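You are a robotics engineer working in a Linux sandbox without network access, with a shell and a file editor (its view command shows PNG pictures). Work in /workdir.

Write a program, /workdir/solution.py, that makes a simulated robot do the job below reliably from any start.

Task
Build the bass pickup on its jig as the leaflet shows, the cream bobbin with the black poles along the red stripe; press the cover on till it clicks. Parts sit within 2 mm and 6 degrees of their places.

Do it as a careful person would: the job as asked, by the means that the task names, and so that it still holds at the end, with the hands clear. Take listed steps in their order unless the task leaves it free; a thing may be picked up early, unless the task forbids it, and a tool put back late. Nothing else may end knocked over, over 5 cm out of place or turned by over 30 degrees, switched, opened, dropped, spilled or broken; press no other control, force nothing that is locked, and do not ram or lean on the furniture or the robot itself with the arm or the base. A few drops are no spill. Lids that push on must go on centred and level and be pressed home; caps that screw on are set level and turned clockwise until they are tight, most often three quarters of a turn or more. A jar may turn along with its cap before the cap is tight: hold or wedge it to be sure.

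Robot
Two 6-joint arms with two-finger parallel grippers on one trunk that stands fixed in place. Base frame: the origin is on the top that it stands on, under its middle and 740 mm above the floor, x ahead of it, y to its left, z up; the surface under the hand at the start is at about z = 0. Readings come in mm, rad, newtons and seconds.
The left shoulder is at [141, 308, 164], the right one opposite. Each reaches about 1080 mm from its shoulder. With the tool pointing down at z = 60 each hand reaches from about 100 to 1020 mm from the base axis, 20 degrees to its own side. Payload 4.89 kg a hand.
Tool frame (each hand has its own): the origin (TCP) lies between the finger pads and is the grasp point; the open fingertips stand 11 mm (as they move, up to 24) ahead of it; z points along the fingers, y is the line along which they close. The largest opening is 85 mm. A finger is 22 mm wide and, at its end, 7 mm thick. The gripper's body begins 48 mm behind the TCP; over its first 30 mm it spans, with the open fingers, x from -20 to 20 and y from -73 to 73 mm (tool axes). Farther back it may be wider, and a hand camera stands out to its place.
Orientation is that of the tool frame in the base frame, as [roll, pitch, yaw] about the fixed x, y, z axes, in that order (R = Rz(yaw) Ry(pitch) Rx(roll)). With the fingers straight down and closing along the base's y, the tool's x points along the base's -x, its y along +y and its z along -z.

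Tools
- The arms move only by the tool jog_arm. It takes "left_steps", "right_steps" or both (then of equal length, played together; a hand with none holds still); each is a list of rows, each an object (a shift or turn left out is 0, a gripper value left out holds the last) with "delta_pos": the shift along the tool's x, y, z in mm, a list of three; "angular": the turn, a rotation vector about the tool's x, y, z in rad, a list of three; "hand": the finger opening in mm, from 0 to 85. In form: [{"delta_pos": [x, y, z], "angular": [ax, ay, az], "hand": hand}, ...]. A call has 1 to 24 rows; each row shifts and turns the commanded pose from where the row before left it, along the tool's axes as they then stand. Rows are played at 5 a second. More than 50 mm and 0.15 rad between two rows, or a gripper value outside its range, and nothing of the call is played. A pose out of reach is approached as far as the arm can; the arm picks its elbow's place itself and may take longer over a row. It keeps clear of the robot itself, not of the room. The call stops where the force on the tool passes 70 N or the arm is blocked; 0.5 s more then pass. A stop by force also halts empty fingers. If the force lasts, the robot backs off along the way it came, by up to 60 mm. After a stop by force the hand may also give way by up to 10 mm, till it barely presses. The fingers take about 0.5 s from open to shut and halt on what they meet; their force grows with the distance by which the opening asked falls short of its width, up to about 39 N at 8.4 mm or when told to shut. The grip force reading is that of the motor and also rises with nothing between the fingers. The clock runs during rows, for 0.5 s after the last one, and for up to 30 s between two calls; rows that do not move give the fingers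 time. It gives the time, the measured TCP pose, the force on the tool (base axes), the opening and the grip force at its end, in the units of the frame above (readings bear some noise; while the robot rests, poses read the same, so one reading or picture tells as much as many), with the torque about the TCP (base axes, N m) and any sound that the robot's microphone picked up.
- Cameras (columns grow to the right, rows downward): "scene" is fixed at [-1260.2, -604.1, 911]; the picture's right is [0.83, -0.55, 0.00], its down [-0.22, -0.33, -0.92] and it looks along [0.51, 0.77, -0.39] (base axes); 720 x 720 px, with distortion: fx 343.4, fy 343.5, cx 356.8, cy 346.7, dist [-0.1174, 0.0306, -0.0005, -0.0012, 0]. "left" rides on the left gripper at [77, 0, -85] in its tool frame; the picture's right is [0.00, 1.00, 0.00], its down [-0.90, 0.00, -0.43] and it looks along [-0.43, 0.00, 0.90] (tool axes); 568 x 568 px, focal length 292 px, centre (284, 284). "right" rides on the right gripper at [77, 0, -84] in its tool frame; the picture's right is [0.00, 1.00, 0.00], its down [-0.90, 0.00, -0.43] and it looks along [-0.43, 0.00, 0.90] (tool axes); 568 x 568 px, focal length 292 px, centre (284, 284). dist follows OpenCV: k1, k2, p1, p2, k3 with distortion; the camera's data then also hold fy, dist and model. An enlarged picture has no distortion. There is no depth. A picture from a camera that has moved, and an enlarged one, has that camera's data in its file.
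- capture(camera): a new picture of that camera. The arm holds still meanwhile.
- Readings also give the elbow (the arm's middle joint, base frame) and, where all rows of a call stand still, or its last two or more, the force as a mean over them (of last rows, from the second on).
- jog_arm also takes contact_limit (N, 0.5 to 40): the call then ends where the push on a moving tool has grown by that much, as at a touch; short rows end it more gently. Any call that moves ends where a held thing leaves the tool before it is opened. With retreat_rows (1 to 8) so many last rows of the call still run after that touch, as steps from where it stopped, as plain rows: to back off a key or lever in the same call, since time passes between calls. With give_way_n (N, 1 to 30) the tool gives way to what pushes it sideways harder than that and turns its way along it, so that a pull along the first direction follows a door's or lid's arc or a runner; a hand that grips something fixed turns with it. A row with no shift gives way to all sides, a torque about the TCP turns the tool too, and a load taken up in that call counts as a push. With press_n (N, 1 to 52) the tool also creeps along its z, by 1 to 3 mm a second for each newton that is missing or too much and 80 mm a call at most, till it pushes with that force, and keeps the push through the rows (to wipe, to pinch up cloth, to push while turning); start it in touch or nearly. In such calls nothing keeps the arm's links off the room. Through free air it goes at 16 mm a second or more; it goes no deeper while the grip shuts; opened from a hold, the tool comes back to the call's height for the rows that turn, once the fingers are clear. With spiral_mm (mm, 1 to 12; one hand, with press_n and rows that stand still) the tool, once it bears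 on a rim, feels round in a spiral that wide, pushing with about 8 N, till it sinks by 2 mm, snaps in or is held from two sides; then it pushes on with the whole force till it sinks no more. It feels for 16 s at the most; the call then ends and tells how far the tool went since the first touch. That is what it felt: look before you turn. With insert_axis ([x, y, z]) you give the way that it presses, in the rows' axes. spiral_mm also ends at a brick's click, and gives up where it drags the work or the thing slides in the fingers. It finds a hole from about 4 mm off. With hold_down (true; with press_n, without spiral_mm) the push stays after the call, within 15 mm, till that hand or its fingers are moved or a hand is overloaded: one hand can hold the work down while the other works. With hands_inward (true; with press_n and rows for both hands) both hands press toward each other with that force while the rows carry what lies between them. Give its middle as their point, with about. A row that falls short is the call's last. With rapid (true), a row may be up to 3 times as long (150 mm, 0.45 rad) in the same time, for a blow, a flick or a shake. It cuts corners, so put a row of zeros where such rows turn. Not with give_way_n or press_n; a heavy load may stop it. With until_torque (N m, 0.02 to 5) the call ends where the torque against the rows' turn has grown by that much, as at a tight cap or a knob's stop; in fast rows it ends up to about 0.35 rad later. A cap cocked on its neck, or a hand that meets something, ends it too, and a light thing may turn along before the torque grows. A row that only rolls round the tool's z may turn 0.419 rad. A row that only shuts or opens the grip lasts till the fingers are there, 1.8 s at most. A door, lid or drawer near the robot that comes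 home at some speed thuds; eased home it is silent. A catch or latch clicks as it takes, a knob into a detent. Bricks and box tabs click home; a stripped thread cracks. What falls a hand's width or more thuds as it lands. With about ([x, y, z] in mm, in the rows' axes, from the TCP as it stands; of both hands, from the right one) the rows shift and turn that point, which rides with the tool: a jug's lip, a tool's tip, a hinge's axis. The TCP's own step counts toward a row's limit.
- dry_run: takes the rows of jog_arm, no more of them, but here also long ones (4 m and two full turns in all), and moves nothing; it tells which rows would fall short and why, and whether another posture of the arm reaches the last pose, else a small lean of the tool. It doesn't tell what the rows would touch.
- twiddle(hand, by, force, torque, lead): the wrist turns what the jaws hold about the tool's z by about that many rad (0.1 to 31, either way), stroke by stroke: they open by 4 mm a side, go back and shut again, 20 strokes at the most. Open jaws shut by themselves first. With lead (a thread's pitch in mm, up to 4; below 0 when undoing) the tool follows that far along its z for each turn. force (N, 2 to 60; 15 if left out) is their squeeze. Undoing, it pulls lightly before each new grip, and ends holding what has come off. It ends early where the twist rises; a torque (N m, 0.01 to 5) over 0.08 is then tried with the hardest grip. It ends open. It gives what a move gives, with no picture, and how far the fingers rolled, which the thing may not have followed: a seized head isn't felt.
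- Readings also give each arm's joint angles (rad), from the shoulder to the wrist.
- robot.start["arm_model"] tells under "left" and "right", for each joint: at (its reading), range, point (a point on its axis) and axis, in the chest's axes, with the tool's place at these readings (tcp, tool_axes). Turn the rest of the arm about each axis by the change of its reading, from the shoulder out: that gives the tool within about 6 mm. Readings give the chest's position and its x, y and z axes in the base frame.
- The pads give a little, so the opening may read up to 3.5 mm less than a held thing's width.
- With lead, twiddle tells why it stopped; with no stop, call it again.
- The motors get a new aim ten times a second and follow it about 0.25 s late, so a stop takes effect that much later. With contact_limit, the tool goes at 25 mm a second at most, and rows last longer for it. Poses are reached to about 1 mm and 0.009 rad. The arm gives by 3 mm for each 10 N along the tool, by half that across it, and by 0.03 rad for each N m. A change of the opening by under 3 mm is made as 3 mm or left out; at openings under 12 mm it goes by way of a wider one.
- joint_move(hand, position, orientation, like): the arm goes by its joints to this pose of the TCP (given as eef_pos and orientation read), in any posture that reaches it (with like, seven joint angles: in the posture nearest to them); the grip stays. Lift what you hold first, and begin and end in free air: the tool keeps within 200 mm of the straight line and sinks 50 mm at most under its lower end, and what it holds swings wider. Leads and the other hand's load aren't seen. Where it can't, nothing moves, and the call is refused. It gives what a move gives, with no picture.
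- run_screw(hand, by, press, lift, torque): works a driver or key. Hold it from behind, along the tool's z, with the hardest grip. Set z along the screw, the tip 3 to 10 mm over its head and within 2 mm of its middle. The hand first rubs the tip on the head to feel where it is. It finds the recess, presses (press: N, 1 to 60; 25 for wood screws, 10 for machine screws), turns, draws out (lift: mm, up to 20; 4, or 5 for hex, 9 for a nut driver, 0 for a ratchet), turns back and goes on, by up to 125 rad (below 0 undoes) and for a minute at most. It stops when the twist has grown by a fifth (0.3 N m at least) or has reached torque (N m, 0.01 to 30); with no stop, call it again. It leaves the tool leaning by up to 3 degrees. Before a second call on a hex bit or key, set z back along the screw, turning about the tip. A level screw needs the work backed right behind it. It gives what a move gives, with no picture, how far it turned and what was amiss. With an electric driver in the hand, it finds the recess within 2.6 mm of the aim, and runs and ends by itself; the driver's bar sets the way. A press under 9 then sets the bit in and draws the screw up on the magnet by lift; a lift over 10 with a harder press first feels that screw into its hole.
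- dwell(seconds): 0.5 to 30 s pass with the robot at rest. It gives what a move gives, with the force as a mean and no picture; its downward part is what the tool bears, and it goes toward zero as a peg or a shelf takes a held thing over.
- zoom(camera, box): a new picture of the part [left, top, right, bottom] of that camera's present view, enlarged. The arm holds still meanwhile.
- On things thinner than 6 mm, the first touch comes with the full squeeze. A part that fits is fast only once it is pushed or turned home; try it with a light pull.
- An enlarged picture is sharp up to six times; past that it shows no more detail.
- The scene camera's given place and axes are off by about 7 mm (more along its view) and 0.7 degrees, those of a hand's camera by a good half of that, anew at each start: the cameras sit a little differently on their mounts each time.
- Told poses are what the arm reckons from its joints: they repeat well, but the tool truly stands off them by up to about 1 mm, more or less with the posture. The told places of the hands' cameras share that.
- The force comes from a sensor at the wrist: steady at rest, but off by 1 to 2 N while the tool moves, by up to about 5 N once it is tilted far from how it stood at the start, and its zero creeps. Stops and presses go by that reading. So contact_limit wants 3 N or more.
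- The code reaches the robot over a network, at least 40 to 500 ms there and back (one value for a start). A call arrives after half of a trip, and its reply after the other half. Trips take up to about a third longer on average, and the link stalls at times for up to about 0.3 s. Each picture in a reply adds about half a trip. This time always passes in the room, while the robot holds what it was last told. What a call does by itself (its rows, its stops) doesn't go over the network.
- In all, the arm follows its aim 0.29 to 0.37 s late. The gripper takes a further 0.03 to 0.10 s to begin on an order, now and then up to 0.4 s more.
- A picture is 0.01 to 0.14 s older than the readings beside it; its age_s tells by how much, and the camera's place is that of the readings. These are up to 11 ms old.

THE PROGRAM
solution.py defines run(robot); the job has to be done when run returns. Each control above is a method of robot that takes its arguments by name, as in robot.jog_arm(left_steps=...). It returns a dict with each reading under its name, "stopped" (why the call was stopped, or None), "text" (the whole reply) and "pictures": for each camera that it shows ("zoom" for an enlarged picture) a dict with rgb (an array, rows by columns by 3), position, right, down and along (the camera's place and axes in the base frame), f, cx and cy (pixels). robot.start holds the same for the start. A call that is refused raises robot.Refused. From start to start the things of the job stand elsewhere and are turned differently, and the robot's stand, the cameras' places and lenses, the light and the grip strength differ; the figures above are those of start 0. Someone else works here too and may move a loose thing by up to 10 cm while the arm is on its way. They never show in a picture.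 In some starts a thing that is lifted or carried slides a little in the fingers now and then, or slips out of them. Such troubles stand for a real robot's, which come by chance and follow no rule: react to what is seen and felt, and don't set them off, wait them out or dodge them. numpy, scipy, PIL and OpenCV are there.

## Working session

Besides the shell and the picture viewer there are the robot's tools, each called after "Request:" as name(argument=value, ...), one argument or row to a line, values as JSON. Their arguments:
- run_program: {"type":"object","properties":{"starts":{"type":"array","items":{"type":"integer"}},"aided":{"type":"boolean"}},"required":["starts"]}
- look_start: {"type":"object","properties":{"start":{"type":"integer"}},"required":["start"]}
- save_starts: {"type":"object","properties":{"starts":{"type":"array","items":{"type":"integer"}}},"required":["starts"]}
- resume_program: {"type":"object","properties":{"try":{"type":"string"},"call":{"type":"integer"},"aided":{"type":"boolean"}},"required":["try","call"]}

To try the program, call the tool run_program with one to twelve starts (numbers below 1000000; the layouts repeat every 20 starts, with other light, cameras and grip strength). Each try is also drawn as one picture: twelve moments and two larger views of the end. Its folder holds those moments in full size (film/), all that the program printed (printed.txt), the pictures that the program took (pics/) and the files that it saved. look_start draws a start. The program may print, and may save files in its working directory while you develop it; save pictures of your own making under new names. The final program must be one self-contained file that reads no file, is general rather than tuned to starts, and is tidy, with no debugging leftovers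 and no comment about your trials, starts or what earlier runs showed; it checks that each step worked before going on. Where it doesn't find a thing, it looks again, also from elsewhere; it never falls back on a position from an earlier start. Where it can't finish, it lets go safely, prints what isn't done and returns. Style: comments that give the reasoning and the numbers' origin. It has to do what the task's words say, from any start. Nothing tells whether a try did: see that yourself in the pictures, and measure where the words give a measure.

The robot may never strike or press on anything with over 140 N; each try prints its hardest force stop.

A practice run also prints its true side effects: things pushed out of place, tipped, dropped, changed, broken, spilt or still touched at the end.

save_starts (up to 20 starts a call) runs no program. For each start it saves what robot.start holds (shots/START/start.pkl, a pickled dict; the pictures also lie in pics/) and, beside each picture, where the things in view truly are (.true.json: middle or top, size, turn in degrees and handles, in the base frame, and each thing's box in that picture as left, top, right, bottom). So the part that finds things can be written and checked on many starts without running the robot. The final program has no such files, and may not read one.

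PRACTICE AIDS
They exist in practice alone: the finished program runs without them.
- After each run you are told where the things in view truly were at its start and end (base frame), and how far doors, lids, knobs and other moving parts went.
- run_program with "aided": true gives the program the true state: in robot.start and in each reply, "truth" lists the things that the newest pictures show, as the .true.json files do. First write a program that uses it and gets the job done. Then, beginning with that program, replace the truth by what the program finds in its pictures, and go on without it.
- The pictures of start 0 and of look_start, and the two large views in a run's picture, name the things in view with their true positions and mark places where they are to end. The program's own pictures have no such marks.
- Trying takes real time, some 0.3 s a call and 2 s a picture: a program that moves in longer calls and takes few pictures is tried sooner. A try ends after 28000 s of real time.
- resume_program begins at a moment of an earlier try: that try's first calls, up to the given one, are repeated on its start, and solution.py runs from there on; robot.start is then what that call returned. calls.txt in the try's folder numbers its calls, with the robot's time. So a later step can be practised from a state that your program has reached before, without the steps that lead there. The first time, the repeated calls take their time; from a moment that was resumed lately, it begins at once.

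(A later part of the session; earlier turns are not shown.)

```bash
cd /workdir && ls && cat build.sh && wc -l src/*.py && cat src/a_head.py src/b_geometry.py
```

```text
__pycache__
base.py
build.sh
cal.pkl
data.py
dev.py
jig.pkl
lib.py
m1.png
m2.png
m3.png
mont.py
pics
poles.txt
runs
shots
solution.py
src
start0
summ.py
t1.py
t10.py
t11.py
t12.py
t13.py
t14.py
t15.py
t16.py
t2.py
t3.py
t4.py
t5.py
t6.py
t7.py
t8.py
t9.py
vis.py
x_dev.py
x_e1.py
x_reach.py
x_surv.py
#!/bin/bash
# usage: build.sh [experiment file]
cd /workdir; cat src/[a-w]_*.py > lib.py; if [ -n "$1" ]; then cat lib.py "$@" > solution.py; else cp lib.py solution.py; fi; python3 -m py_compile solution.py
   45 src/a_head.py
  175 src/b_geometry.py
  175 src/c_vision.py
   36 src/d_bench.py
  160 src/d_finding.py
   47 src/d_things.py
  122 src/e_arm.py
   57 src/f_grasps.py
  205 src/g_job.py
 1022 total
"""Build a bass pickup on its jig, in the leaflet's order.

    1. baseplate onto the jig's two pins
    2. both bobbins into its pockets, the cream one along the red stripe
    3. silver poles into the black bobbin, then black poles into the cream one
    4. cover on top, pressed till it clicks

Things are found by matching the edges of their known shapes in the pictures of
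the hand cameras, which are first calibrated on the jig. Each part is looked at
again just before it is gripped, once more in the fingers, and when it is in
place; whatever is not where it should be is searched for anew.

Lengths are in mm, angles in rad, forces in N. Every frame, the hand's too, is
upright when its angles are zero: x ahead, y to the left, z up.
"""
import copy
import math

import cv2
import numpy as np
from scipy.optimize import least_squares
from scipy.spatial.transform import Rotation

# The workpieces, as measured in enlarged pictures. A part's frame lies in the
# middle of its underside, with x along its length.
TRAY = (89.5, 49.3, 9.0)        # baseplate without its ears
WALL = 2.0                      # its walls and its floor
EAR_SPAN, EAR_WIDTH, EAR_TOP = 120.0, 16.0, 2.0
EAR_HOLE = 4.8
BOBBIN = (85.0, 21.0, 13.0)
BOBBIN_HOLE = 9.7
COVER = (90.2, 49.8, 9.0)
COVER_HOLE = 10.6
POLE_RADIUS, POLE_LENGTH, POLE_CHAMFER = 4.75, 17.0, 0.7
HOLES = (-28.5, -9.5, 9.5, 28.5)    # along a bobbin
ROW = 11.8                      # a bobbin's distance from the pickup's middle

# The fixture. The jig's frame lies in the middle of its top, with x along the
# line of the pins and y away from the red stripe.
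JIG = (140.0, 80.0)
JIG_TOP = 29.0                  # above the table
PIN_X, PIN_RADIUS, PIN_HEIGHT = 52.5, 2.0, 8.0
STRIPE = (120.0, 7.0)
STRIPE_Y, STRIPE_Z = -34.0, 0.4
BOARD_TOP = 9.0


# ---------------------------------------------------------------- geometry

def wrap(angle, period=2 * math.pi):
    """The equal angle that lies nearest to zero."""
    return (angle + period / 2) % period - period / 2


def unit(vectors):
    return vectors / np.linalg.norm(vectors, axis=-1, keepdims=True)


class Pose:
    """A frame: its origin p and its axes, the columns of R."""

    def __init__(self, p, R):
        self.p, self.R = np.array(p, float), R

    @classmethod
    def of(cls, x=0.0, y=0.0, z=0.0, yaw=0.0, pitch=0.0, roll=0.0):
        return cls([x, y, z], Rotation.from_euler('ZYX', [yaw, pitch, roll]).as_matrix())

    def __matmul__(self, other):
        """Another frame, or points, given in this frame's axes."""
        if isinstance(other, Pose):
            return Pose(self.p + self.R @ other.p, self.R @ other.R)
        return self.p + np.asarray(other, float) @ self.R.T

    def inverse(self):
        return Pose(-self.p @ self.R, self.R.T)

    def shifted(self, offset):
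        """Shifted along the base's axes."""
        return Pose(self.p + offset, self.R)

    def nudged(self, six):
        """Shifted along and turned about its own axes."""
        return self @ Pose(six[:3], Rotation.from_rotvec(six[3:6]).as_matrix())

    @property
    def yaw(self):
        return math.atan2(self.R[1, 0], self.R[0, 0])

    @property
    def tilt(self):
        return math.acos(min(1.0, self.R[2, 2]))


# An edge is an array of rows [point, tangent]. Outlines run anticlockwise and
# holes clockwise, so the material always lies to the left of the tangent.

def segment(a, b, spacing=2.0):
    a, b = np.array(a, float), np.array(b, float)
    count = max(2, int(np.linalg.norm(b - a) / spacing))
    along = (np.arange(count)[:, None] + 1) / (count + 1)
    return np.hstack([a + (b - a) * along, np.tile(unit(b - a), (count, 1))])


def arc(x, y, z, radius, count, start=0.0, sweep=2 * math.pi):
    angle = start + sweep * (np.arange(count) + 0.5) / count
    cos, sin, way = np.cos(angle), np.sin(angle), np.sign(sweep)
    return np.stack([x + radius * cos, y + radius * sin, np.full(count, z),
                     -way * sin, way * cos, np.zeros(count)], axis=1)


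def hole(x, y, z, diameter, count=16):
    return arc(x, y, z, diameter / 2, count, sweep=-2 * math.pi)


def rectangle(x, y, z, length, width, spacing=2.0):
    """A negative width makes it run clockwise."""
    corners = [(x + i * length / 2, y + j * width / 2, z)
               for i, j in ((-1, -1), (1, -1), (1, 1), (-1, 1))]
    return np.vstack([segment(corners[i - 1], corners[i], spacing) for i in range(4)])


def bobbin_edges():
    length, width, top = BOBBIN
    x, r = (length - width) / 2, width / 2
    return np.vstack([segment((-x, -r, top), (x, -r, top), 3), segment((x, r, top), (-x, r, top), 3),
                      arc(x, 0, top, r, 12, -math.pi / 2, math.pi),
                      arc(-x, 0, top, r, 12, math.pi / 2, math.pi)]
                     + [hole(at, 0, top, BOBBIN_HOLE) for at in HOLES])


def cover_edges():
    length, width, top = COVER
    return np.vstack([rectangle(0, 0, top, length, width, 3)]
                     + [hole(x, y, top, COVER_HOLE, 12) for x in HOLES for y in (-ROW, ROW)])


def baseplate_edges():
    length, width, top = TRAY
    edges = [rectangle(0, 0, top, length, width, 3)]
    for side in (-1, 1):
        edges.append(rectangle(0, side * ROW, top, length - 2 * WALL, 1.5 * WALL - width / 2, 4))
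        root, end, y = side * (length / 2 + 4), side * EAR_SPAN / 2, side * EAR_WIDTH / 2
        corners = [(root, -y, EAR_TOP), (end, -y, EAR_TOP), (end, y, EAR_TOP), (root, y, EAR_TOP)]
        edges += [segment(a, b, 1.5) for a, b in zip(corners, corners[1:])]
        edges.append(hole(side * PIN_X, 0, EAR_TOP, EAR_HOLE))
    return np.vstack(edges)


def pole_edges(eye):
    """What an eye at this place in the pole's frame sees of it. The frame lies
    in the pole's middle, with z along its axis."""
    up = math.copysign(1, eye[2])
    face, rim = up * POLE_LENGTH / 2, up * (POLE_LENGTH / 2 - POLE_CHAMFER)
    bearing, aside = math.atan2(eye[1], eye[0]), math.hypot(eye[0], eye[1])
    slant = math.atan2(aside, abs(eye[2] - face))
    edges = [arc(0, 0, rim, POLE_RADIUS, 12, bearing - math.pi / 2, math.pi)]
    if slant < 0.8:     # the far half of a 45 degree chamfer is still in sight
        edges.append(arc(0, 0, rim, POLE_RADIUS, 12, bearing + math.pi / 2, math.pi))
    if slant < 1.45:
        edges.append(arc(0, 0, face, POLE_RADIUS - POLE_CHAMFER, 20))
    if slant > 0.15:    # the side shows
        half = math.acos(POLE_RADIUS / aside)
        for way in (-1, 1):
            x, y = (POLE_RADIUS * f(bearing + way * half) for f in (math.cos, math.sin))
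            edges.append(segment((x, y, way * -rim), (x, y, way * rim), 1 / math.sin(slant)))
        edges.append(arc(0, 0, -rim, POLE_RADIUS, 12, bearing - half, 2 * half))
    return np.vstack(edges)


def seen_from(shape, pose, eye):
    """Points and tangents, in the base frame, of a shape: its edges, or a
    function that gives them for the place of the eye."""
    edges = shape(pose.inverse() @ eye) if callable(shape) else shape
    return pose @ edges[:, :3], edges[:, 3:] @ pose.R.T


class Box:
    """A block, given by two corners in some frame."""

    def __init__(self, frame, low, high):
        self.pose = frame @ Pose.of(*np.add(low, high) / 2)
        self.half = np.abs(np.subtract(high, low)) / 2

    def lattice(self, counts, grown=0.0):
        axes = [np.linspace(-half, half, count) for half, count in zip(self.half + grown, counts)]
        return self.pose @ np.stack(np.meshgrid(*axes), axis=-1).reshape(-1, 3)

    def distance(self, points):
        """How far each point is outside the block; below zero inside it."""
        beyond = np.abs(self.pose.inverse() @ points) - self.half
        return np.linalg.norm(np.maximum(beyond, 0), axis=-1) + np.minimum(beyond.max(axis=-1), 0)


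def round_block(frame, radius, bottom, top):
    """An upright cylinder, as the four boxes that make up an octagon."""
    return [Box(frame @ Pose.of(yaw=turn), (-radius, -0.414 * radius, bottom), (radius, 0.414 * radius, top))
            for turn in np.arange(4) * math.pi / 4]


def fingertip(opening):
    """How far the fingertips stand ahead of the TCP. They swing on 57 mm links:
    11 mm ahead when open, as the data sheet says, and 24.6 by touch when nearly shut."""
    return 11.0 + 57.15 * (math.sqrt(1 - (opening / 114.3 - 0.094) ** 2) - 0.759)


def finger_boxes(hand, opening):
    """The pads, the fingers behind them and their links."""
    inner, tip = opening / 2, -fingertip(opening)
    boxes = []
    for side in (-1, 1):
        boxes += [Box(hand, (-11, side * inner, tip), (11, side * (inner + 7.5), tip + 7)),
                  Box(hand, (-11, side * inner, tip + 7), (11, side * (inner + 14), tip + 41)),
                  Box(hand, (-19, 0, tip + 41), (19, side * (inner / 2 + 42), tip + 62)),
                  Box(hand, (-20, 0, tip + 62), (20, side * 73, 80))]
    return boxes


STRIPE_EDGES = rectangle(0, STRIPE_Y, STRIPE_Z, *STRIPE)
BASEPLATE_EDGES, BOBBIN_EDGES, COVER_EDGES = baseplate_edges(), bobbin_edges(), cover_edges()
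```

```bash
cd /workdir && cat src/c_vision.py src/d_bench.py src/d_things.py
```

```text
# ------------------------------------------------------------------ vision

def sample(image, pixels):
    pixels = pixels.astype(np.float32)
    return cv2.remap(image, pixels[..., 0], pixels[..., 1], cv2.INTER_LINEAR,
                     borderMode=cv2.BORDER_REPLICATE)


def told_pose(picture):
    axes = np.array([picture['right'], picture['down'], picture['along']]).T
    return Pose(picture['position'], Rotation.from_matrix(axes).as_matrix())


class View:
    """A hand camera's picture, with the pose that it was taken from."""

    def __init__(self, picture, correction):
        self.rgb = np.asarray(picture['rgb'], np.float32)
        # On a log scale an edge is as strong in a shadow as in the light; the
        # 30 keeps the grain of black things from being blown up.
        self.tone = np.log(cv2.GaussianBlur(self.rgb, (0, 0), 1.0) + 30)
        self.f = picture['f']
        self.centre = np.array([picture['cx'], picture['cy']]) - 0.5
        self.told = told_pose(picture)
        self.camera = self.told.nudged(correction)
        self.open = np.zeros(self.rgb.shape[:2], np.uint8)    # 1 where the picture is to be used
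        self.open[3:-3, 3:-3] = 1

    def without(self, boxes, grown=1.0):
        """The same view, blind where these blocks show in it."""
        other = copy.copy(self)
        other.open = self.open.copy()
        for box in boxes:
            points = box.lattice((5, 5, 5), grown)
            points = points[(points - self.camera.p) @ self.camera.R[:, 2] > 15]
            if len(points):
                cv2.fillConvexPoly(other.open, cv2.convexHull(np.rint(self.project(points)).astype(np.int32)), 0)
        return other

    def project(self, points):
        local = (points - self.camera.p) @ self.camera.R
        return self.centre + self.f * local[..., :2] / np.maximum(local[..., 2:], 1e-6)

    def on_plane(self, pixels, z):
        """The points at height z that these pixels show."""
        flat = (np.asarray(pixels, float) - self.centre) / self.f
        rays = np.concatenate([flat, np.ones_like(flat[..., :1])], axis=-1) @ self.camera.R.T
        return self.camera.p + rays * (z - self.camera.p[2]) / rays[..., 2:]

    def pixel_size(self, point):
        return float(np.linalg.norm(point - self.camera.p)) / self.f

    def shows(self, points):
        column, row = np.moveaxis(np.clip(np.rint(self.project(points)), 0, len(self.open) - 1), -1, 0)
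        return self.open[row.astype(int), column.astype(int)] > 0

    def from_above(self, centre, half, cell):
        """The level square around a point, redrawn in cells as seen from straight
        above. Gives the tones and the cells' places; rows follow x, columns y."""
        steps = np.arange(-half, half + 1) * cell
        grid = centre + np.stack(np.meshgrid(steps, steps, [0.0], indexing='ij'), axis=-1)[:, :, 0]
        blur = 0.5 * cell / self.pixel_size(centre)
        tone = cv2.GaussianBlur(self.tone, (0, 0), blur) if blur > 0.7 else self.tone
        return sample(tone, self.project(grid)), grid


def edge_directions(tone):
    """The direction of the colour edge at each cell, as the cosine and sine of
    twice its angle, so that dark on light equals light on dark. The length
    runs from 0 on plain ground to 1 at a strong edge."""
    tone = cv2.GaussianBlur(tone, (0, 0), 0.7)
    along_x, along_y = np.gradient(tone, axis=(0, 1))
    xx, yy, xy = ((a * b).sum(axis=-1) for a, b in
                  ((along_x, along_x), (along_y, along_y), (along_x, along_y)))
    # A step in tone of 0.025 a cell is just clear of grain and wood figure, but shadows
    # reach that too; a quarter of the length is kept for edges that are much stronger.
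    weight = 0.75 / (xx + yy + 0.025 ** 2) + 0.25 / (xx + yy + 0.2 ** 2)
    return np.dstack([yy - xx, -2 * xy]) * weight[..., None]


def matches(view, shape, pose, radius, turns=(0.0,), cell=1.0, allowed=None, count=1):
    """Slide a shape over its level, up to radius either way, turned by each of the
    turns. Gives the best few (score, pose); the score is 1 if all edges show as they
    should. allowed tells for an array of places whether the shape may lie there."""
    eye, stencils = view.camera.p, []
    level = seen_from(shape, pose, eye)[0][:, 2].max()
    anchor = np.array([*pose.p[:2], level])
    for turn in turns:
        turned = Pose(pose.p, Pose.of(yaw=turn).R @ pose.R)
        points, tangents = seen_from(shape, turned, eye)
        flat = view.on_plane(view.project(points), level)
        ahead = view.on_plane(view.project(points + 0.1 * tangents), level) - flat
        stencils.append((turned.R, (flat - anchor)[:, :2] / cell, 2 * np.arctan2(ahead[:, 1], ahead[:, 0])))
    size = int(max(np.abs(offsets).max() for _, offsets, _ in stencils)) + 2
    tone, grid = view.from_above(anchor, int(radius / cell) + size, cell)
    field = (edge_directions(tone) * view.shows(grid)[..., None]).astype(np.float32)
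    places = grid[size:-size, size:-size] - anchor + pose.p
    maps = []
    for _, offsets, angles in stencils:
        stencil = np.zeros((2 * size + 1, 2 * size + 1, 2), np.float32)
        rows, columns = np.rint(offsets + size).astype(int).T
        np.add.at(stencil, (rows, columns), np.stack([np.cos(angles), np.sin(angles)], axis=1))
        maps.append(cv2.matchTemplate(field, stencil, cv2.TM_CCORR) / len(angles))
    scores, best_turn = np.max(maps, axis=0), np.argmax(maps, axis=0)
    if allowed is not None:
        scores[~allowed(places)] = -1
    found = []
    for _ in range(count):
        at = np.unravel_index(scores.argmax(), scores.shape)
        found.append((float(scores[at]), Pose(places[at], stencils[best_turn[at]][0])))
        scores[np.linalg.norm(places - places[at], axis=-1) < 12] = -1
    return found


def trace(view, points, tangents, reach, image=None):
    """Search across each expected edge point, so many pixels either way, for the
    real edge. Gives where it is, its normal, and whether there is a clear one."""
    pixels = view.project(points)
    along = unit(view.project(points + 0.1 * tangents) - pixels)
    across = along[:, ::-1] * [-1, 1]
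    steps = np.arange(-reach - 1, reach + 1.01, 0.5)
    lines = pixels[:, None] + steps[:, None] * across[:, None]
    image = view.tone if image is None else image
    profile = sum(sample(image, lines + side * along[:, None]) for side in (-1.5, 0, 1.5)) / 3
    change = (profile[:, 2:] - profile[:, :-2]).reshape(len(points), len(steps) - 2, -1)
    slope, steps = np.linalg.norm(change, axis=-1), steps[1:-1]
    before, here, after = slope[:, :-2], slope[:, 1:-1], slope[:, 2:]
    # Of several edges, a near one is preferred to a somewhat stronger far one.
    merit = here * ((here >= before) & (here >= after)) / (1 + 2 * (steps[1:-1] / reach) ** 2)
    at = np.arange(len(points)), merit.argmax(axis=1)
    curve = np.minimum(before[at] - 2 * here[at] + after[at], -1e-9)
    offset = steps[1:-1][at[1]] + 0.25 * np.clip((before[at] - after[at]) / curve, -1, 1)
    return pixels + across * offset[:, None], across, merit[at] > 0.012


def refine(views, shape, guess, spread, reach=2.0):
    """The pose at which a shape's edges best lie on those in the views. spread
    is how far the guess may be off, along and about its own axes; reach, in mm,
    is how far the first search for the edges goes."""
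    state = np.zeros(7)
    # Blur makes bright things look larger; the seventh unknown is that growth, in pixels.
    spread = np.append(spread, 0.5)
    for narrowing in (1.0, 0.6, 0.35, 0.2):
        pose, traced = guess.nudged(state * spread), []
        for view in views:
            points, tangents = seen_from(shape, pose, view.camera.p)
            pixels = max(2.0, narrowing * reach / view.pixel_size(pose.p))
            found, across, clear = trace(view, points, tangents, pixels)
            clear &= view.shows(points)
            traced.append((view, pose.inverse() @ points[clear], found[clear], across[clear],
                           max(0.5, pixels / 4)))

        def misfit(trial):
            moved = guess.nudged(trial * spread)
            errors = [(((view.project(moved @ points) - found) * across).sum(axis=1)
                       + trial[6] * spread[6]) / scale for view, points, found, across, scale in traced]
            # Cauchy's loss, for the edges alone: a wrong edge soon stops pulling.
            errors = np.concatenate(errors)
            return np.concatenate([np.sign(errors) * np.sqrt(np.log1p(errors ** 2)), trial])

        state = least_squares(misfit, state, method='lm', max_nfev=80).x
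    return guess.nudged(state * spread)


def support(view, shape, pose, slack=0.35):
    """The share of a shape's visible edge that has a picture's edge within slack mm."""
    points, tangents = seen_from(shape, pose, view.camera.p)
    seen = view.shows(points)
    if seen.mean() < 0.3:
        return 0.0
    pixels = max(1.0, slack / view.pixel_size(pose.p))
    found, _, clear = trace(view, points[seen], tangents[seen], 2 * pixels)
    return float((clear & (np.linalg.norm(found - view.project(points[seen]), axis=1) < pixels)).mean())


# --------------------------------------------------------------- the bench

class Bench:
    """All that stands fixed: the parts board with the jig, the leaflet and the mast.
    The figures are those of the board, measured from its jig."""

    BOARD = ((-230, -115), (230, 175))
    LEAFLET_FOOT = 188.0        # it leans away from there, 265 high over 193

    def __init__(self, jig):
        self.frame = Pose([*jig.p[:2], 0], jig.R)
        (x0, y0), (x1, y1) = self.BOARD

        def block(low, high):
            return Box(self.frame, low, high)

        self.board = block((x0, y0, -50), (x1, y1, BOARD_TOP))
        self.table = Box(Pose.of(), (-2000, -2000, -100), (2000, 2000, 0))
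        self.rim = [block((x0, y0, 0), (x1, y0 + 3, BOARD_TOP)), block((x0, y1 - 3, 0), (x1, y1, BOARD_TOP)),
                    block((x0, y0, 0), (x0 + 3, y1, BOARD_TOP)), block((x1 - 3, y0, 0), (x1, y1, BOARD_TOP))]
        self.jig = block((-JIG[0] / 2, -JIG[1] / 2, BOARD_TOP), (JIG[0] / 2, JIG[1] / 2, JIG_TOP))
        self.holders = [block((side * 112.5, -72.5, BOARD_TOP), (side * 192.5, 7.5, 17)) for side in (-1, 1)]
        self.rests = [block((x - 4, 73, BOARD_TOP), (x + 4, 137, 17)) for x in (-179, -131)]
        slope = self.frame @ Pose.of(y=self.LEAFLET_FOOT, roll=math.atan2(265, 193))
        self.leaflet = Box(slope, (-245, 0, -150), (245, 330, 0))
        self.mast = [*round_block(Pose.of(), 58, 0, 45), *round_block(Pose.of(), 42, 0, 95),
                     Box(Pose.of(), (-70, -28, 90), (78, 28, 106)), Box(Pose.of(), (-30, -22, 100), (35, 22, 900))]
        self.fixtures = [self.jig, *self.holders, *self.rests, self.leaflet, *self.mast]

    def grounds(self, point, doubt=0.0):
        """The heights that something at this place may rest on, the likelier first."""
        outside = self.board.distance(np.array([*point[:2], -20]))
        heights = [BOARD_TOP, 0.0] if outside < 0 else [0.0, BOARD_TOP]
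        return heights if abs(outside) < doubt else heights[:1]


# ------------------------------------------------------------ loose things

class Kind:
    def __init__(self, name, count, size, edges=None, depth=0.0):
        self.name, self.count, self.size, self.edges = name, count, size, edges
        self.depth = depth      # how far down from its top the fingers take it


BASEPLATE = Kind('baseplate', 1, TRAY, BASEPLATE_EDGES, 7.0)
COIL = Kind('bobbin', 2, BOBBIN, BOBBIN_EDGES, 4.5)
LID = Kind('cover', 1, COVER, COVER_EDGES, 6.0)
POLE = Kind('pole', 8, (2 * POLE_RADIUS, 2 * POLE_RADIUS, POLE_LENGTH), pole_edges, 7.0)


class Thing:
    def __init__(self, kind, pose):
        self.kind, self.pose = kind, pose
        self.shades = []        # from each look: above 0 speaks for a light colour, below for black

    @property
    def light(self):
        return np.median(self.shades) > 0 if self.shades else None

    @property
    def lying(self):
        return self.kind is POLE and abs(self.pose.R[2, 2]) < 0.7

    def boxes(self, pose=None):
        pose = pose or self.pose
        half = np.array(self.kind.size) / 2
        if self.kind is POLE:
            return [Box(pose, -half, half)]
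        boxes = [Box(pose, half * [-1, -1, 0], half * [1, 1, 2])]
        if self.kind is BASEPLATE:
            boxes.append(Box(pose, (-EAR_SPAN / 2, -EAR_WIDTH / 2, 0), (EAR_SPAN / 2, EAR_WIDTH / 2, EAR_TOP)))
        return boxes

    def note_shade(self, view):
        if self.kind is POLE:
            shade = side_shade(view, self.pose)
            if shade is not None:
                self.shades.append(math.log(shade / 0.53))
        elif self.kind is COIL:
            between = self.pose @ np.array([[[x, y, BOBBIN[2]] for x in (-19, 0, 19) for y in (-6, 0, 6)]])
            self.shades.append(math.log(np.median(sample(view.rgb.mean(axis=-1), view.project(between))) / 100))
```

```bash
cd /workdir && cat src/d_finding.py src/e_arm.py
```

```text
# ---------------------------------------------------------- finding things

def redness(view):
    """About 0.9 on the stripe, and 0.2 or less on wood, brass, copper and steel."""
    red, green, blue = np.moveaxis(view.tone, -1, 0)
    return red - green - np.maximum(green - blue, 0)


def find_jig(view):
    """The jig's pose from its stripe, or None."""
    red = redness(view)
    level = JIG_TOP + STRIPE_Z
    count, labels = cv2.connectedComponents((red > max(0.25, 0.5 * np.percentile(red, 99.9))).astype(np.uint8))
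    for label in np.argsort(-np.bincount(labels.ravel(), minlength=count))[1:6]:
        patch = view.on_plane(np.argwhere(labels == label)[:, ::-1], level)[:, :2]
        corners = cv2.boxPoints(cv2.minAreaRect(patch.astype(np.float32)))
        short, long = sorted(np.diff(corners[:3], axis=0), key=np.linalg.norm)
        if abs(np.linalg.norm(long) / STRIPE[0] - 1) > 0.15 or not 3 < np.linalg.norm(short) < 12:
            continue
        # The stripe looks the same both ways round; the jig's outline tells which is right.
        outline = rectangle(0, 0, 0, *JIG)
        ways = [Pose.of(*corners.mean(axis=0), JIG_TOP, math.atan2(long[1], long[0]) + turn)
                @ Pose.of(y=-STRIPE_Y) for turn in (0, math.pi)]
        return max(ways, key=lambda way: matches(view, outline, way, 4, cell=2.0)[0][0])
    return None


def calibrate(views):
    """The correction to the camera's told pose (in its own axes) with which all
    views agree on the stripe, and the jig's pose. None if they do not agree."""
    traced, jig = [], None
    for view in views:
        rough = find_jig(view)
        if rough is None:
            continue
        red, jig = redness(view), jig or rough
        rough = rough if rough.R[0] @ jig.R[0] > 0 else rough @ Pose.of(y=2 * STRIPE_Y, yaw=math.pi)
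        # Each view is traced by itself first, as they still differ by up to 15 mm.
        alone = copy.copy(view)
        alone.tone = red[..., None].repeat(3, axis=-1)
        rough = refine([alone], STRIPE_EDGES, rough, [5, 5, 10, 0.01, 0.03, 0.05], reach=3.0)
        points, tangents = seen_from(STRIPE_EDGES, rough, None)
        found, across, clear = trace(alone, points, tangents, 3.0)
        clear &= view.shows(points)
        traced.append((view, STRIPE_EDGES[clear, :3], found[clear], across[clear]))
    if len(traced) < len(views) - 1:
        return None

    def misfit(trial):
        moved = jig.nudged([trial[6], trial[7], 0, 0, 0, trial[8]])
        errors = []
        for view, points, found, across in traced:
            view.camera = view.told.nudged(trial)
            errors.append(((view.project(moved @ points) - found) * across).sum(axis=1) + trial[9])
        return np.concatenate(errors)

    best = least_squares(misfit, np.zeros(10), loss='soft_l1', f_scale=0.3, x_scale='jac')
    calibrate.debug = best
    if np.median(np.abs(best.fun)) > 0.6:
        return None
    return best.x[:6], jig.nudged([best.x[6], best.x[7], 0, 0, 0, best.x[8]])


def pole_top_edges(eye):
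    """A standing pole, with little weight on its side: a silver one mirrors the ground there."""
    edges = pole_edges(eye)
    top = edges[:, 2] >= POLE_LENGTH / 2 - POLE_CHAMFER - 1e-6
    return np.vstack([edges[top], edges[~top][::3]])


def pole_guesses(place, ground):
    """(shape, pose, turns) for a pole that stands, and for one that lies, at a place."""
    return ((pole_top_edges, Pose.of(*place[:2], ground + POLE_LENGTH / 2), (0.0,)),
            (pole_edges, Pose.of(*place[:2], ground + POLE_RADIUS, pitch=math.pi / 2), np.arange(18) * math.pi / 18))


def pole_candidates(view, bench):
    """(score, place) of all that may be a pole, in a view that is blind to the known things."""
    found, tile = [], 90
    corners = np.array([[i, j, 0] for i in (-1, 0, 1) for j in (-1, 0, 1)]) * tile / 2
    views = view, view.without(bench.rim, 2.0)      # the board's rim looks like a lying pole's sides
    for x in np.arange(-90, 600, tile):
        for y in np.arange(-540, 600, tile):
            middle = np.array([x, y, 0.0])
            # Beyond 50 degrees from the plumb line the picture gets too coarse.
            near = np.linalg.norm((middle - view.camera.p)[:2]) < 1.2 * view.camera.p[2]
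            if near and view.shows(middle + corners).any():
                for used, (shape, pose, turns) in zip(views, pole_guesses(middle, bench.grounds(middle)[0])):
                    found += matches(used, shape, pose, tile / 2, turns[::2], count=4)
    return [(score, pose.p) for score, pose in found if score > 0.3]


def find_pole(view, bench, place, radius):
    """The best (score, pose) of a pole, standing or lying, near a place in an enlarged view."""
    def best_on(ground, around, reach):
        return max(((*matches(view, shape, pose, reach, turns, cell=0.5)[0], shape)
                    for shape, pose, turns in pole_guesses(around, ground)), key=lambda found: found[0])

    ground = bench.grounds(place)[0]
    score, pose, shape = best_on(ground, place, radius)
    # At the board's edge it could be on either level. Seen from here it then lies along one
    # line of sight, and only a place that is on the right side of the edge will do.
    if bench.grounds(pose.p)[0] != ground:
        ground = bench.grounds(pose.p)[0]
        score, pose, shape = best_on(ground, view.on_plane(view.project(pose.p), ground + 8), 5.0)
    spread = [1, 1, 0.05, 0.001, 0.001, 0.001] if shape is pole_top_edges else [0.05, 1, 1, 0.1, 0.001, 0.001]
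    return score, refine([view], shape, pose, spread, reach=0.6)


def side_shade(view, pose):
    """How bright a pole's side is against the ground around it. Black steel has under 0.45;
    silver mirrors the ground. The top does not tell, as a black one glares grey.
    None if the side is not in sight."""
    eye = pose.inverse() @ view.camera.p
    if math.hypot(eye[0], eye[1]) < 0.25 * abs(eye[2]):
        return None
    angle, along = np.meshgrid(math.atan2(eye[1], eye[0]) + np.linspace(-1, 1, 9), np.linspace(-5, 4, 7))
    side = pose @ np.stack([POLE_RADIUS * np.cos(angle), POLE_RADIUS * np.sin(angle), along * np.sign(eye[2])], axis=-1)
    ground = (pose.p * [1, 1, 0] + arc(0, 0, pose.p[2] - POLE_RADIUS, 16, 32)[:, :3])[None]
    if view.shows(side).mean() < 0.5 or view.shows(ground).mean() < 0.3:
        return None
    grey = view.rgb.mean(axis=-1)
    pole, around = (np.median(sample(grey, view.project(points))[view.shows(points)]) for points in (side, ground))
    return float(pole / around)


def flat_candidates(view, kind):
    """(score, pose) of the likeliest places for a flat part in a wide view."""
    middle = view.on_plane(np.array([0.5, 0.35]) * len(view.open), BOARD_TOP)
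    allowed = None
    if kind is BASEPLATE:
        # Its straight edges could be anything's, but brass is yellower than any wood:
        # green over blue is 0.5 or more in tone, the table's and the holders' under 0.46.
        yellow = cv2.blur(view.tone[..., 1] - view.tone[..., 2], (9, 9))
        limit = np.percentile(yellow[view.open > 0], 90) + 0.1

        def allowed(places):
            return sample(yellow, view.project(places)) > limit
    return matches(view, kind.edges, Pose.of(*middle), 1.1 * view.camera.p[2], np.arange(36) * math.pi / 36,
                   cell=2.0, allowed=allowed, count=3)


def find_flat(view, kind, guess, radius, turn):
    """The best (support, pose) of a flat part near a guess, in an enlarged view. It may
    lie on any level from the table to the jig, or aslant across the board's edge."""
    turns = np.arange(-turn, turn + 0.01, 0.035)
    rough = []
    for rise in (0, -9, 9, -4.5, 4.5):
        z = guess.p[2] + rise
        if z > -2:
            start = Pose(view.on_plane(view.project(guess.p), z), guess.R)
            rough += matches(view, kind.edges, start, radius, turns)
    best = (0.0, guess)
    for _, pose in sorted(rough, key=lambda found: -found[0])[:2]:
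        for reach in (3.0, 1.0):
            pose = refine([view], kind.edges, pose, [3, 3, 5, 0.1, 0.1, 0.05], reach)
        best = max(best, (support(view, kind.edges, pose), pose), key=lambda found: found[0])
    return best


# -------------------------------------------------------------------- arms

TOOL_AXES = np.diag([-1.0, 1.0, -1.0])      # the robot's tool frame in the upright hand frame
SHOULDER_OFFSET = 135.0                     # the arm's plane passes its base this far aside


class Arm:
    """One arm with its gripper and camera."""

    def __init__(self, robot, side):
        self.robot, self.side = robot, side
        self.sign = 1 if side == 'left' else -1
        self.base = np.array(robot.start['arm_model'][side]['point'][0][:2])
        self.reading = robot.start
        self.bias = np.zeros(3)         # from the tool's readings to the places that the camera gives
        self.correction = np.zeros(6)   # from the camera's told pose to its true one
        # Rows count from the commanded pose, which the robot does not tell, so it is tracked here.
        self.aim = self.state(self.pose)
        self.lens = robot.start['pictures'][side]
        self.mount = self.pose.inverse() @ told_pose(self.lens)

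    @property
    def pose(self):
        R = Rotation.from_euler('xyz', self.reading[self.side + '_orientation']).as_matrix()
        return Pose(self.reading[self.side + '_eef_pos'] + self.bias, R @ TOOL_AXES)

    @property
    def aimed(self):
        return Pose.of(*self.aim)

    @property
    def opening(self):
        return self.reading[self.side + '_opening']

    @property
    def force(self):
        return np.array(self.reading[self.side + '_force'])

    def heading(self, point):
        """The hand's yaw at this point with the last joint in the middle of its range."""
        x, y = point[:2] - self.base
        return math.atan2(y, x) + self.sign * math.asin(min(1.0, SHOULDER_OFFSET / math.hypot(x, y)))

    def boxes(self):
        """Its foot and the shoulder's housing, which swings round with the first joint."""
        frame = Pose.of(*self.base, 0, -self.sign * self.reading[self.side + '_joint angles'][0])
        return [*round_block(frame, 76, 0, 100), Box(frame, (-58, self.sign * 60, 110), (58, -self.sign * 205, 220))]

    def state(self, pose):
        """[x, y, z, yaw, pitch, roll], with the yaw that the wrist can wind to."""
        yaw, pitch, roll = Rotation.from_matrix(pose.R).as_euler('ZYX')
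        middle = self.heading(pose.p)
        return np.array([*pose.p, middle + wrap(yaw - middle), pitch, roll])

    def path(self, goals, step, turn=0.14):
        """Rows that lead through the goals, and the state after each row."""
        rows, states = [], [self.aim]
        for goal in goals:
            start, change = states[-1], self.state(goal) - states[-1]
            count = math.ceil(max(np.linalg.norm(change[:3]) / step, np.abs(change[3:]).sum() / turn, 1))
            for i in range(1, count + 1):
                states.append(start + change * i / count)
                move = Pose.of(*states[-2]).inverse() @ Pose.of(*states[-1])
                rows.append({'delta_pos': (TOOL_AXES @ move.p).tolist(),
                             'angular': (TOOL_AXES @ Rotation.from_matrix(move.R).as_rotvec()).tolist()})
        return rows, states[1:]

    def reaches(self, *goals):
        rows, _ = self.path(goals, step=300, turn=0.8)
        reply = self.robot.dry_run(**{self.side + '_steps': rows})
        return 'fall short' not in reply['text']

    def play(self, rows, **options):
        self.reading = self.robot.jog_arm(**{self.side + '_steps': rows}, **options)
        return self.reading['stopped']

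    def move(self, *goals, opening=None, step=45.0, **options):
        """Go through the goals in straight lines. Tells whether the last was reached."""
        rows, states = self.path(goals, step)
        if opening is not None:
            rows[0]['hand'] = float(opening)
        stopped = None
        for first in range(0, len(rows), 24):
            stopped = stopped or self.play(rows[first:first + 24], **options)
        self.aim = states[-1]
        # In free air the arm is within 1.5 mm and 0.012 rad of its aim. If it
        # is farther off, a stop or a joint's end has moved the aim to the arm.
        off = self.aimed.inverse() @ self.pose
        if stopped or np.linalg.norm(off.p) > 4 or Rotation.from_matrix(off.R).magnitude() > 0.03:
            self.aim = self.state(self.pose)
            return False
        return True

    def wait(self):
        self.reading = self.robot.dwell(seconds=0.5)

    def grip(self, opening):
        self.play([{'hand': float(opening)}])
        return self.opening

    def view_of(self, picture):
        view = View(picture, self.correction)
        view.hand = view.told @ self.mount.inverse()    # steadier than the tool's own reading
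        return view.without(finger_boxes(view.hand, self.opening))

    def zoom(self, across, down, share):
        """An enlarged picture; its middle and its size are given as shares of the whole one."""
        size = len(self.lens['rgb'])
        edge = int(size * np.clip(share, 1 / 6, 1))     # past six times there is no more detail
        left, top = (int(np.clip(at * size - edge / 2, 0, size - edge)) for at in (across, down))
        return self.view_of(self.robot.zoom(camera=self.side, box=[left, top, left + edge, top + edge])['pictures']['zoom'])

    def look(self, point=None, width=None):
        """A picture: all of it, or enlarged to so many mm around a point."""
        if point is None:
            return self.view_of(self.robot.capture(camera=self.side)['pictures'][self.side])
        x, y, z = (self.pose @ self.mount).nudged(self.correction).inverse() @ point
        f, cx, cy = (self.lens[key] / len(self.lens['rgb']) for key in ('f', 'cx', 'cy'))
        # Off the picture's middle a thing is drawn longer.
        return self.zoom(cx + f * x / z, cy + f * y / z, f * width * math.hypot(x, y, z) / z ** 2)
```

```bash
cd /workdir && cat src/f_grasps.py src/g_job.py
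```

```text
# ------------------------------------------------------------------ grasps

def hand_points(opening):
    """Points all over the gripper, in its frame, and the room that each should have."""
    hand, points, room = Pose.of(), [], []
    # The pads go right down beside things; farther up the model is rougher.
    parts = [(box, (0.7, 2.0, 3.0, 5.0)[i % 4], (3, 5, 10, 14)[i % 4])
             for i, box in enumerate(finger_boxes(hand, opening))]
    parts += [(box, 6.0, 20) for box in (*round_block(hand, 42, 72, 260),         # body and wrist
                                         Box(hand, (-98, -20, 64), (-40, 20, 125)))]    # camera and its stalk
    for box, needed, spacing in parts:
        points.append(box.lattice(np.ceil(2 * box.half / spacing).astype(int) + 1))
        room.append(np.full(len(points[-1]), needed))
    return np.vstack(points), np.concatenate(room)


def clearance(hands, opening, obstacles):
    """The least room to spare around the gripper at these poses; below zero it is too tight."""
    points, room = hand_points(opening)
    spare = 20.0
    for hand in hands:
        placed, middle = hand @ points, hand @ [0, 0, 110]
        for box in obstacles:
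            if box.distance(middle) < 190:
                spare = min(spare, (box.distance(placed) - room).min())
    return spare


class Grasp:
    """A way to take a thing: the hand's pose in its frame, and how wide to open.
    The cost says how much less it is liked than the plainest one."""

    def __init__(self, tips, width, gap, cost):
        self.hand = tips @ Pose.of(z=fingertip(width))
        self.width, self.opening, self.cost = width, width + 2 * gap, cost


def grasps_of(thing):
    """All grasps worth trying; tips is the middle of the fingertips' edges."""
    kind = thing.kind
    for gap, tight in ((5.0, 0), (3.0, 2)):
        if kind is not POLE:
            for along in (0, -8, 8, -16, 16, -24, 24):
                for yaw in (0, math.pi):
                    tips = Pose.of(along, 0, kind.size[2] - kind.depth, yaw)
                    yield Grasp(tips, kind.size[1], gap, tight + abs(along) / 4)
        elif not thing.lying:
            # Near the mast or its own foot the hand has to lean. The pole is then taken
            # near the pads' lower corner, which leaves as much of it free as upright.
            for lean in (0, 0.26, -0.26, 0.44, -0.44, 0.6, -0.6):
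                for yaw in np.arange(16) * math.pi / 8:
                    for depth in (kind.depth, kind.depth - 1.5):
                        tips = Pose.of(z=POLE_LENGTH / 2 - depth + 1.5 * abs(lean), yaw=yaw, pitch=lean)
                        yield Grasp(tips @ Pose.of(x=-6 * np.sign(lean)), kind.size[1], gap,
                                    tight + 12 * abs(lean) + 2 * (kind.depth - depth))


# --------------------------------------------------------------------- job

class Unfinished(Exception):
    """The job cannot be carried on."""


HIGH = 390.0        # a hand at this height clears the leaflet (265) and all else on the table
TRAVEL = 120.0      # and at this one, everything on the board


class Job:
    def __init__(self, robot):
        self.robot = robot
        self.arms = [Arm(robot, 'right'), Arm(robot, 'left')]
        self.active = None
        self.jig = None
        self.bench = None
        self.loose = []         # the things that lie about, as last seen
        self.built = []         # those that are in the pickup

    # ---- the arms

    def park(self, arm):
        """Up and out to its own side, where it is out of the other arm's way."""
        place = np.array([430.0, arm.sign * 500.0, HIGH])
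        arm.move(Pose.of(*arm.aim[:2], HIGH, arm.aim[3]), Pose.of(*place, arm.heading(place)))

    def use(self, arm):
        if self.active is not arm:
            if self.active is not None:
                self.park(self.active)
            self.active = arm
            arm.move(Pose.of(*(self.jig @ [0, 0, 0])[:2], HIGH) if self.jig else Pose.of(300, 0, HIGH))
        return arm

    def set_up(self):
        for arm in self.arms:
            self.park(arm)
        arm = self.use(self.arms[0])
        for x, y in ((300, 0), (300, -200), (300, 200), (450, 0)):
            arm.move(Pose.of(x, y, HIGH))
            self.jig = find_jig(arm.look())
            if self.jig:
                return
        raise Unfinished('the jig is not in sight')

    def calibrate(self, arm):
        """Learn how the camera sits on the hand, and how high the fingertips really are."""
        self.use(arm)
        # Places over the jig (x, y, z, yaw). Turning about the stripe shows the camera's
        # offset, the two heights its slant, and the steps along the stripe its roll.
        stations = ((70, -10, 130, math.pi / 2), (-70, -10, 130, math.pi / 2), (0, -15, 70, 0),
                    (0, -5, 70, math.pi / 2), (0, -15, 70, math.pi))
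        views, hands = [], []
        for station in stations:
            arm.move(self.jig @ Pose.of(*station))
            arm.wait()
            views.append(arm.look(self.jig @ [0, STRIPE_Y, 0], 165))
            hands.append(arm.pose)
        found = calibrate(views)
        if found is None:
            raise Unfinished('the %s camera could not be calibrated on the stripe' % arm.side)
        arm.correction, arm.jig = found
        # camera = hand + mount turned with the hand + a fixed shift
        system = np.vstack([np.hstack([hand.R, np.eye(3)[:, :2]]) for hand in hands])
        gaps = np.concatenate([view.told.p - hand.p for view, hand in zip(views, hands)])
        shift = np.append(np.linalg.lstsq(system, gaps, rcond=None)[0][3:], 0.0)
        # Touch the jig's top with the fingertips.
        over = arm.jig @ Pose.of(z=fingertip(12) + 4, yaw=math.pi)
        arm.move(over, opening=12)
        if arm.move(over.shifted([0, 0, -8]), step=1, contact_limit=3):
            raise Unfinished('the jig is not where it was seen')
        shift[2] = JIG_TOP + fingertip(12) - arm.pose.p[2]
        arm.bias = shift
        arm.aim[:3] += shift
        mounts = [hand.shifted(shift).inverse() @ view.told for view, hand in zip(views, hands)]
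        arm.mount = Pose(np.mean([m.p for m in mounts], axis=0),
                         Rotation.from_matrix([m.R for m in mounts]).mean().as_matrix())
        arm.move(Pose.of(*arm.aim[:2], TRAVEL, arm.aim[3]))
        self.jig, self.bench = arm.jig, Bench(arm.jig)

    def travel(self, arm, goal, height=TRAVEL, **options):
        """Up, across at a safe height, and down. Near the mast the hand does not turn:
        it goes in and out in a straight line."""
        def outside(pose):
            reach = np.linalg.norm(pose.p[:2])
            place = pose.p[:2] * max(1, 200 / reach) if pose.p[0] > 60 else [max(pose.p[0], 200), pose.p[1]]
            return Pose([*place, max(pose.p[2], height)], pose.R)

        here = arm.aimed
        way = [Pose([*pose.p[:2], max(pose.p[2], height)], pose.R) for pose in (here, goal)]
        if min(np.linalg.norm(pose.p[:2]) for pose in way) < 200:
            way[1:1] = [outside(here), outside(goal)]
        return way + [goal]

    # ---- knowing where things are

    def obstacles(self, but=None):
        things = [thing for thing in self.loose + self.built if thing is not but]
        return (self.bench.fixtures + [box for thing in things for box in thing.boxes()]
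                + [box for arm in self.arms for box in arm.boxes()])

    def missing(self, kind):
        return kind.count - sum(thing.kind is kind for thing in self.loose + self.built)

    def is_new(self, place):
        return all(box.distance(place) > 3 for thing in self.loose + self.built for box in thing.boxes())

    def scan(self, arm, poles=True):
        """Look for all that is missing from where the hand is."""
        wide = arm.look()
        for kind in (LID, BASEPLATE, COIL):
            if not self.missing(kind):
                continue
            known = [box for thing in self.loose + self.built if thing.kind is not POLE for box in thing.boxes()]
            for score, pose in flat_candidates(wide.without(known + [self.bench.leaflet]), kind):
                if score > 0.35 and self.missing(kind) and self.is_new(pose @ [0, 0, 5]):
                    view = arm.look(pose.p, 150)
                    share, pose = find_flat(view, kind, pose, 8, 0.07)
                    print(kind.name, '%.2f %.2f' % (score, share), six(pose))
                    if share > 0.6:
                        self.loose.append(Thing(kind, pose))
                        self.loose[-1].note_shade(view)
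        if not (poles and self.missing(POLE)):
            return
        candidates = []
        for side in (0.29, 0.71):
            middle = wide.on_plane(np.array([side, 0.29]) * len(wide.open), 0)
            view = arm.zoom(side, 0.29, 0.58).without(self.obstacles(), 2.0)
            candidates += pole_candidates(view, self.bench)
        tried = []
        for score, place in sorted(candidates, key=lambda found: -found[0]):
            if not self.missing(POLE) or any(np.linalg.norm(place - old) < 15 for old in tried):
                continue
            tried.append(place)
            view = arm.look(place, 60).without(self.obstacles())
            sure, pose = find_pole(view, self.bench, place, 8)
            print('pole %.2f %.2f' % (score, sure), six(pose), side_shade(view, pose))
            if sure > 0.4 and self.is_new(pose.p):
                self.loose.append(Thing(POLE, pose))
                self.loose[-1].note_shade(view)

    def survey(self, arm):
        x, y = self.jig.p[:2]
        for station in (Pose.of(x + 60, y + arm.sign * 150, 260), Pose.of(215, arm.sign * 180, 260, pitch=0.44)):
            self.use(arm).move(*self.travel(arm, station), opening=0)
            self.scan(arm)

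    def see_again(self, arm, thing):
        """Renew a thing's pose from where the hand is. False if it is not near its last place."""
        others = self.obstacles(but=thing)
        if thing.kind is POLE:
            view = arm.look(thing.pose.p, 70)
            score, pose = find_pole(view, self.bench, thing.pose.p, 18)
            seen = score > 0.4
        else:
            view = arm.look(thing.pose @ [0, 0, 8], 140)
            score, pose = find_flat(view, thing.kind, thing.pose, 12, 0.14)
            seen = score > 0.6
        print(' again', thing.kind.name, '%.2f' % score, six(pose), six(pose) - six(thing.pose))
        if seen:
            thing.pose = pose
            thing.note_shade(view)
        return seen

    # ---- picking up

    def plan_grasp(self, thing, grasps):
        """The best (arm, grasp) that is clear of everything and within reach."""
        obstacles = self.obstacles(but=thing) + [self.bench.board, self.bench.table]
        options = []
        for grasp in grasps:
            hand = thing.pose @ grasp.hand
            for arm in self.arms:
                wound = abs(wrap(hand.yaw - arm.heading(hand.p)))
                across = max(0, -arm.sign * hand.p[1] - 150) / 25
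                if wound < 2.8:
                    options.append((grasp.cost + 0.3 * wound + across + 4 * (arm is not self.active), arm, grasp))
        spares, ranked = {}, []
        for cost, arm, grasp in sorted(options, key=lambda option: option[0]):
            hand = thing.pose @ grasp.hand
            if grasp not in spares:
                spares[grasp] = min(clearance([hand, hand @ Pose.of(z=25), hand @ Pose.of(z=60)], grasp.opening, obstacles),
                                    clearance([hand], grasp.width, obstacles))
            if spares[grasp] > 0 and arm.reaches(*self.travel(arm, hand @ Pose.of(z=60)), hand):
                return arm, grasp
        return None

    def pick(self, thing):
        arm, grasp = self.plan_grasp(thing, grasps_of(thing))
        self.use(arm)
        print('grasp', arm.side, six(thing.pose @ grasp.hand), grasp.cost)
        arm.move(*self.travel(arm, thing.pose @ grasp.hand @ Pose.of(z=60)), opening=grasp.opening)
        self.see_again(arm, thing)
        arm.move(thing.pose @ grasp.hand @ Pose.of(z=22))
        self.see_again(arm, thing)
        hand = thing.pose @ grasp.hand
        arm.move(hand @ Pose.of(z=12))
        print('down', arm.move(hand, step=4, contact_limit=6), six(hand.inverse() @ arm.pose))
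        print('grip', arm.grip(0))
        held = arm.pose.inverse() @ thing.pose
        arm.move(hand.shifted([0, 0, 62 - thing.pose.p[2]]), step=20)
        return arm, held
```

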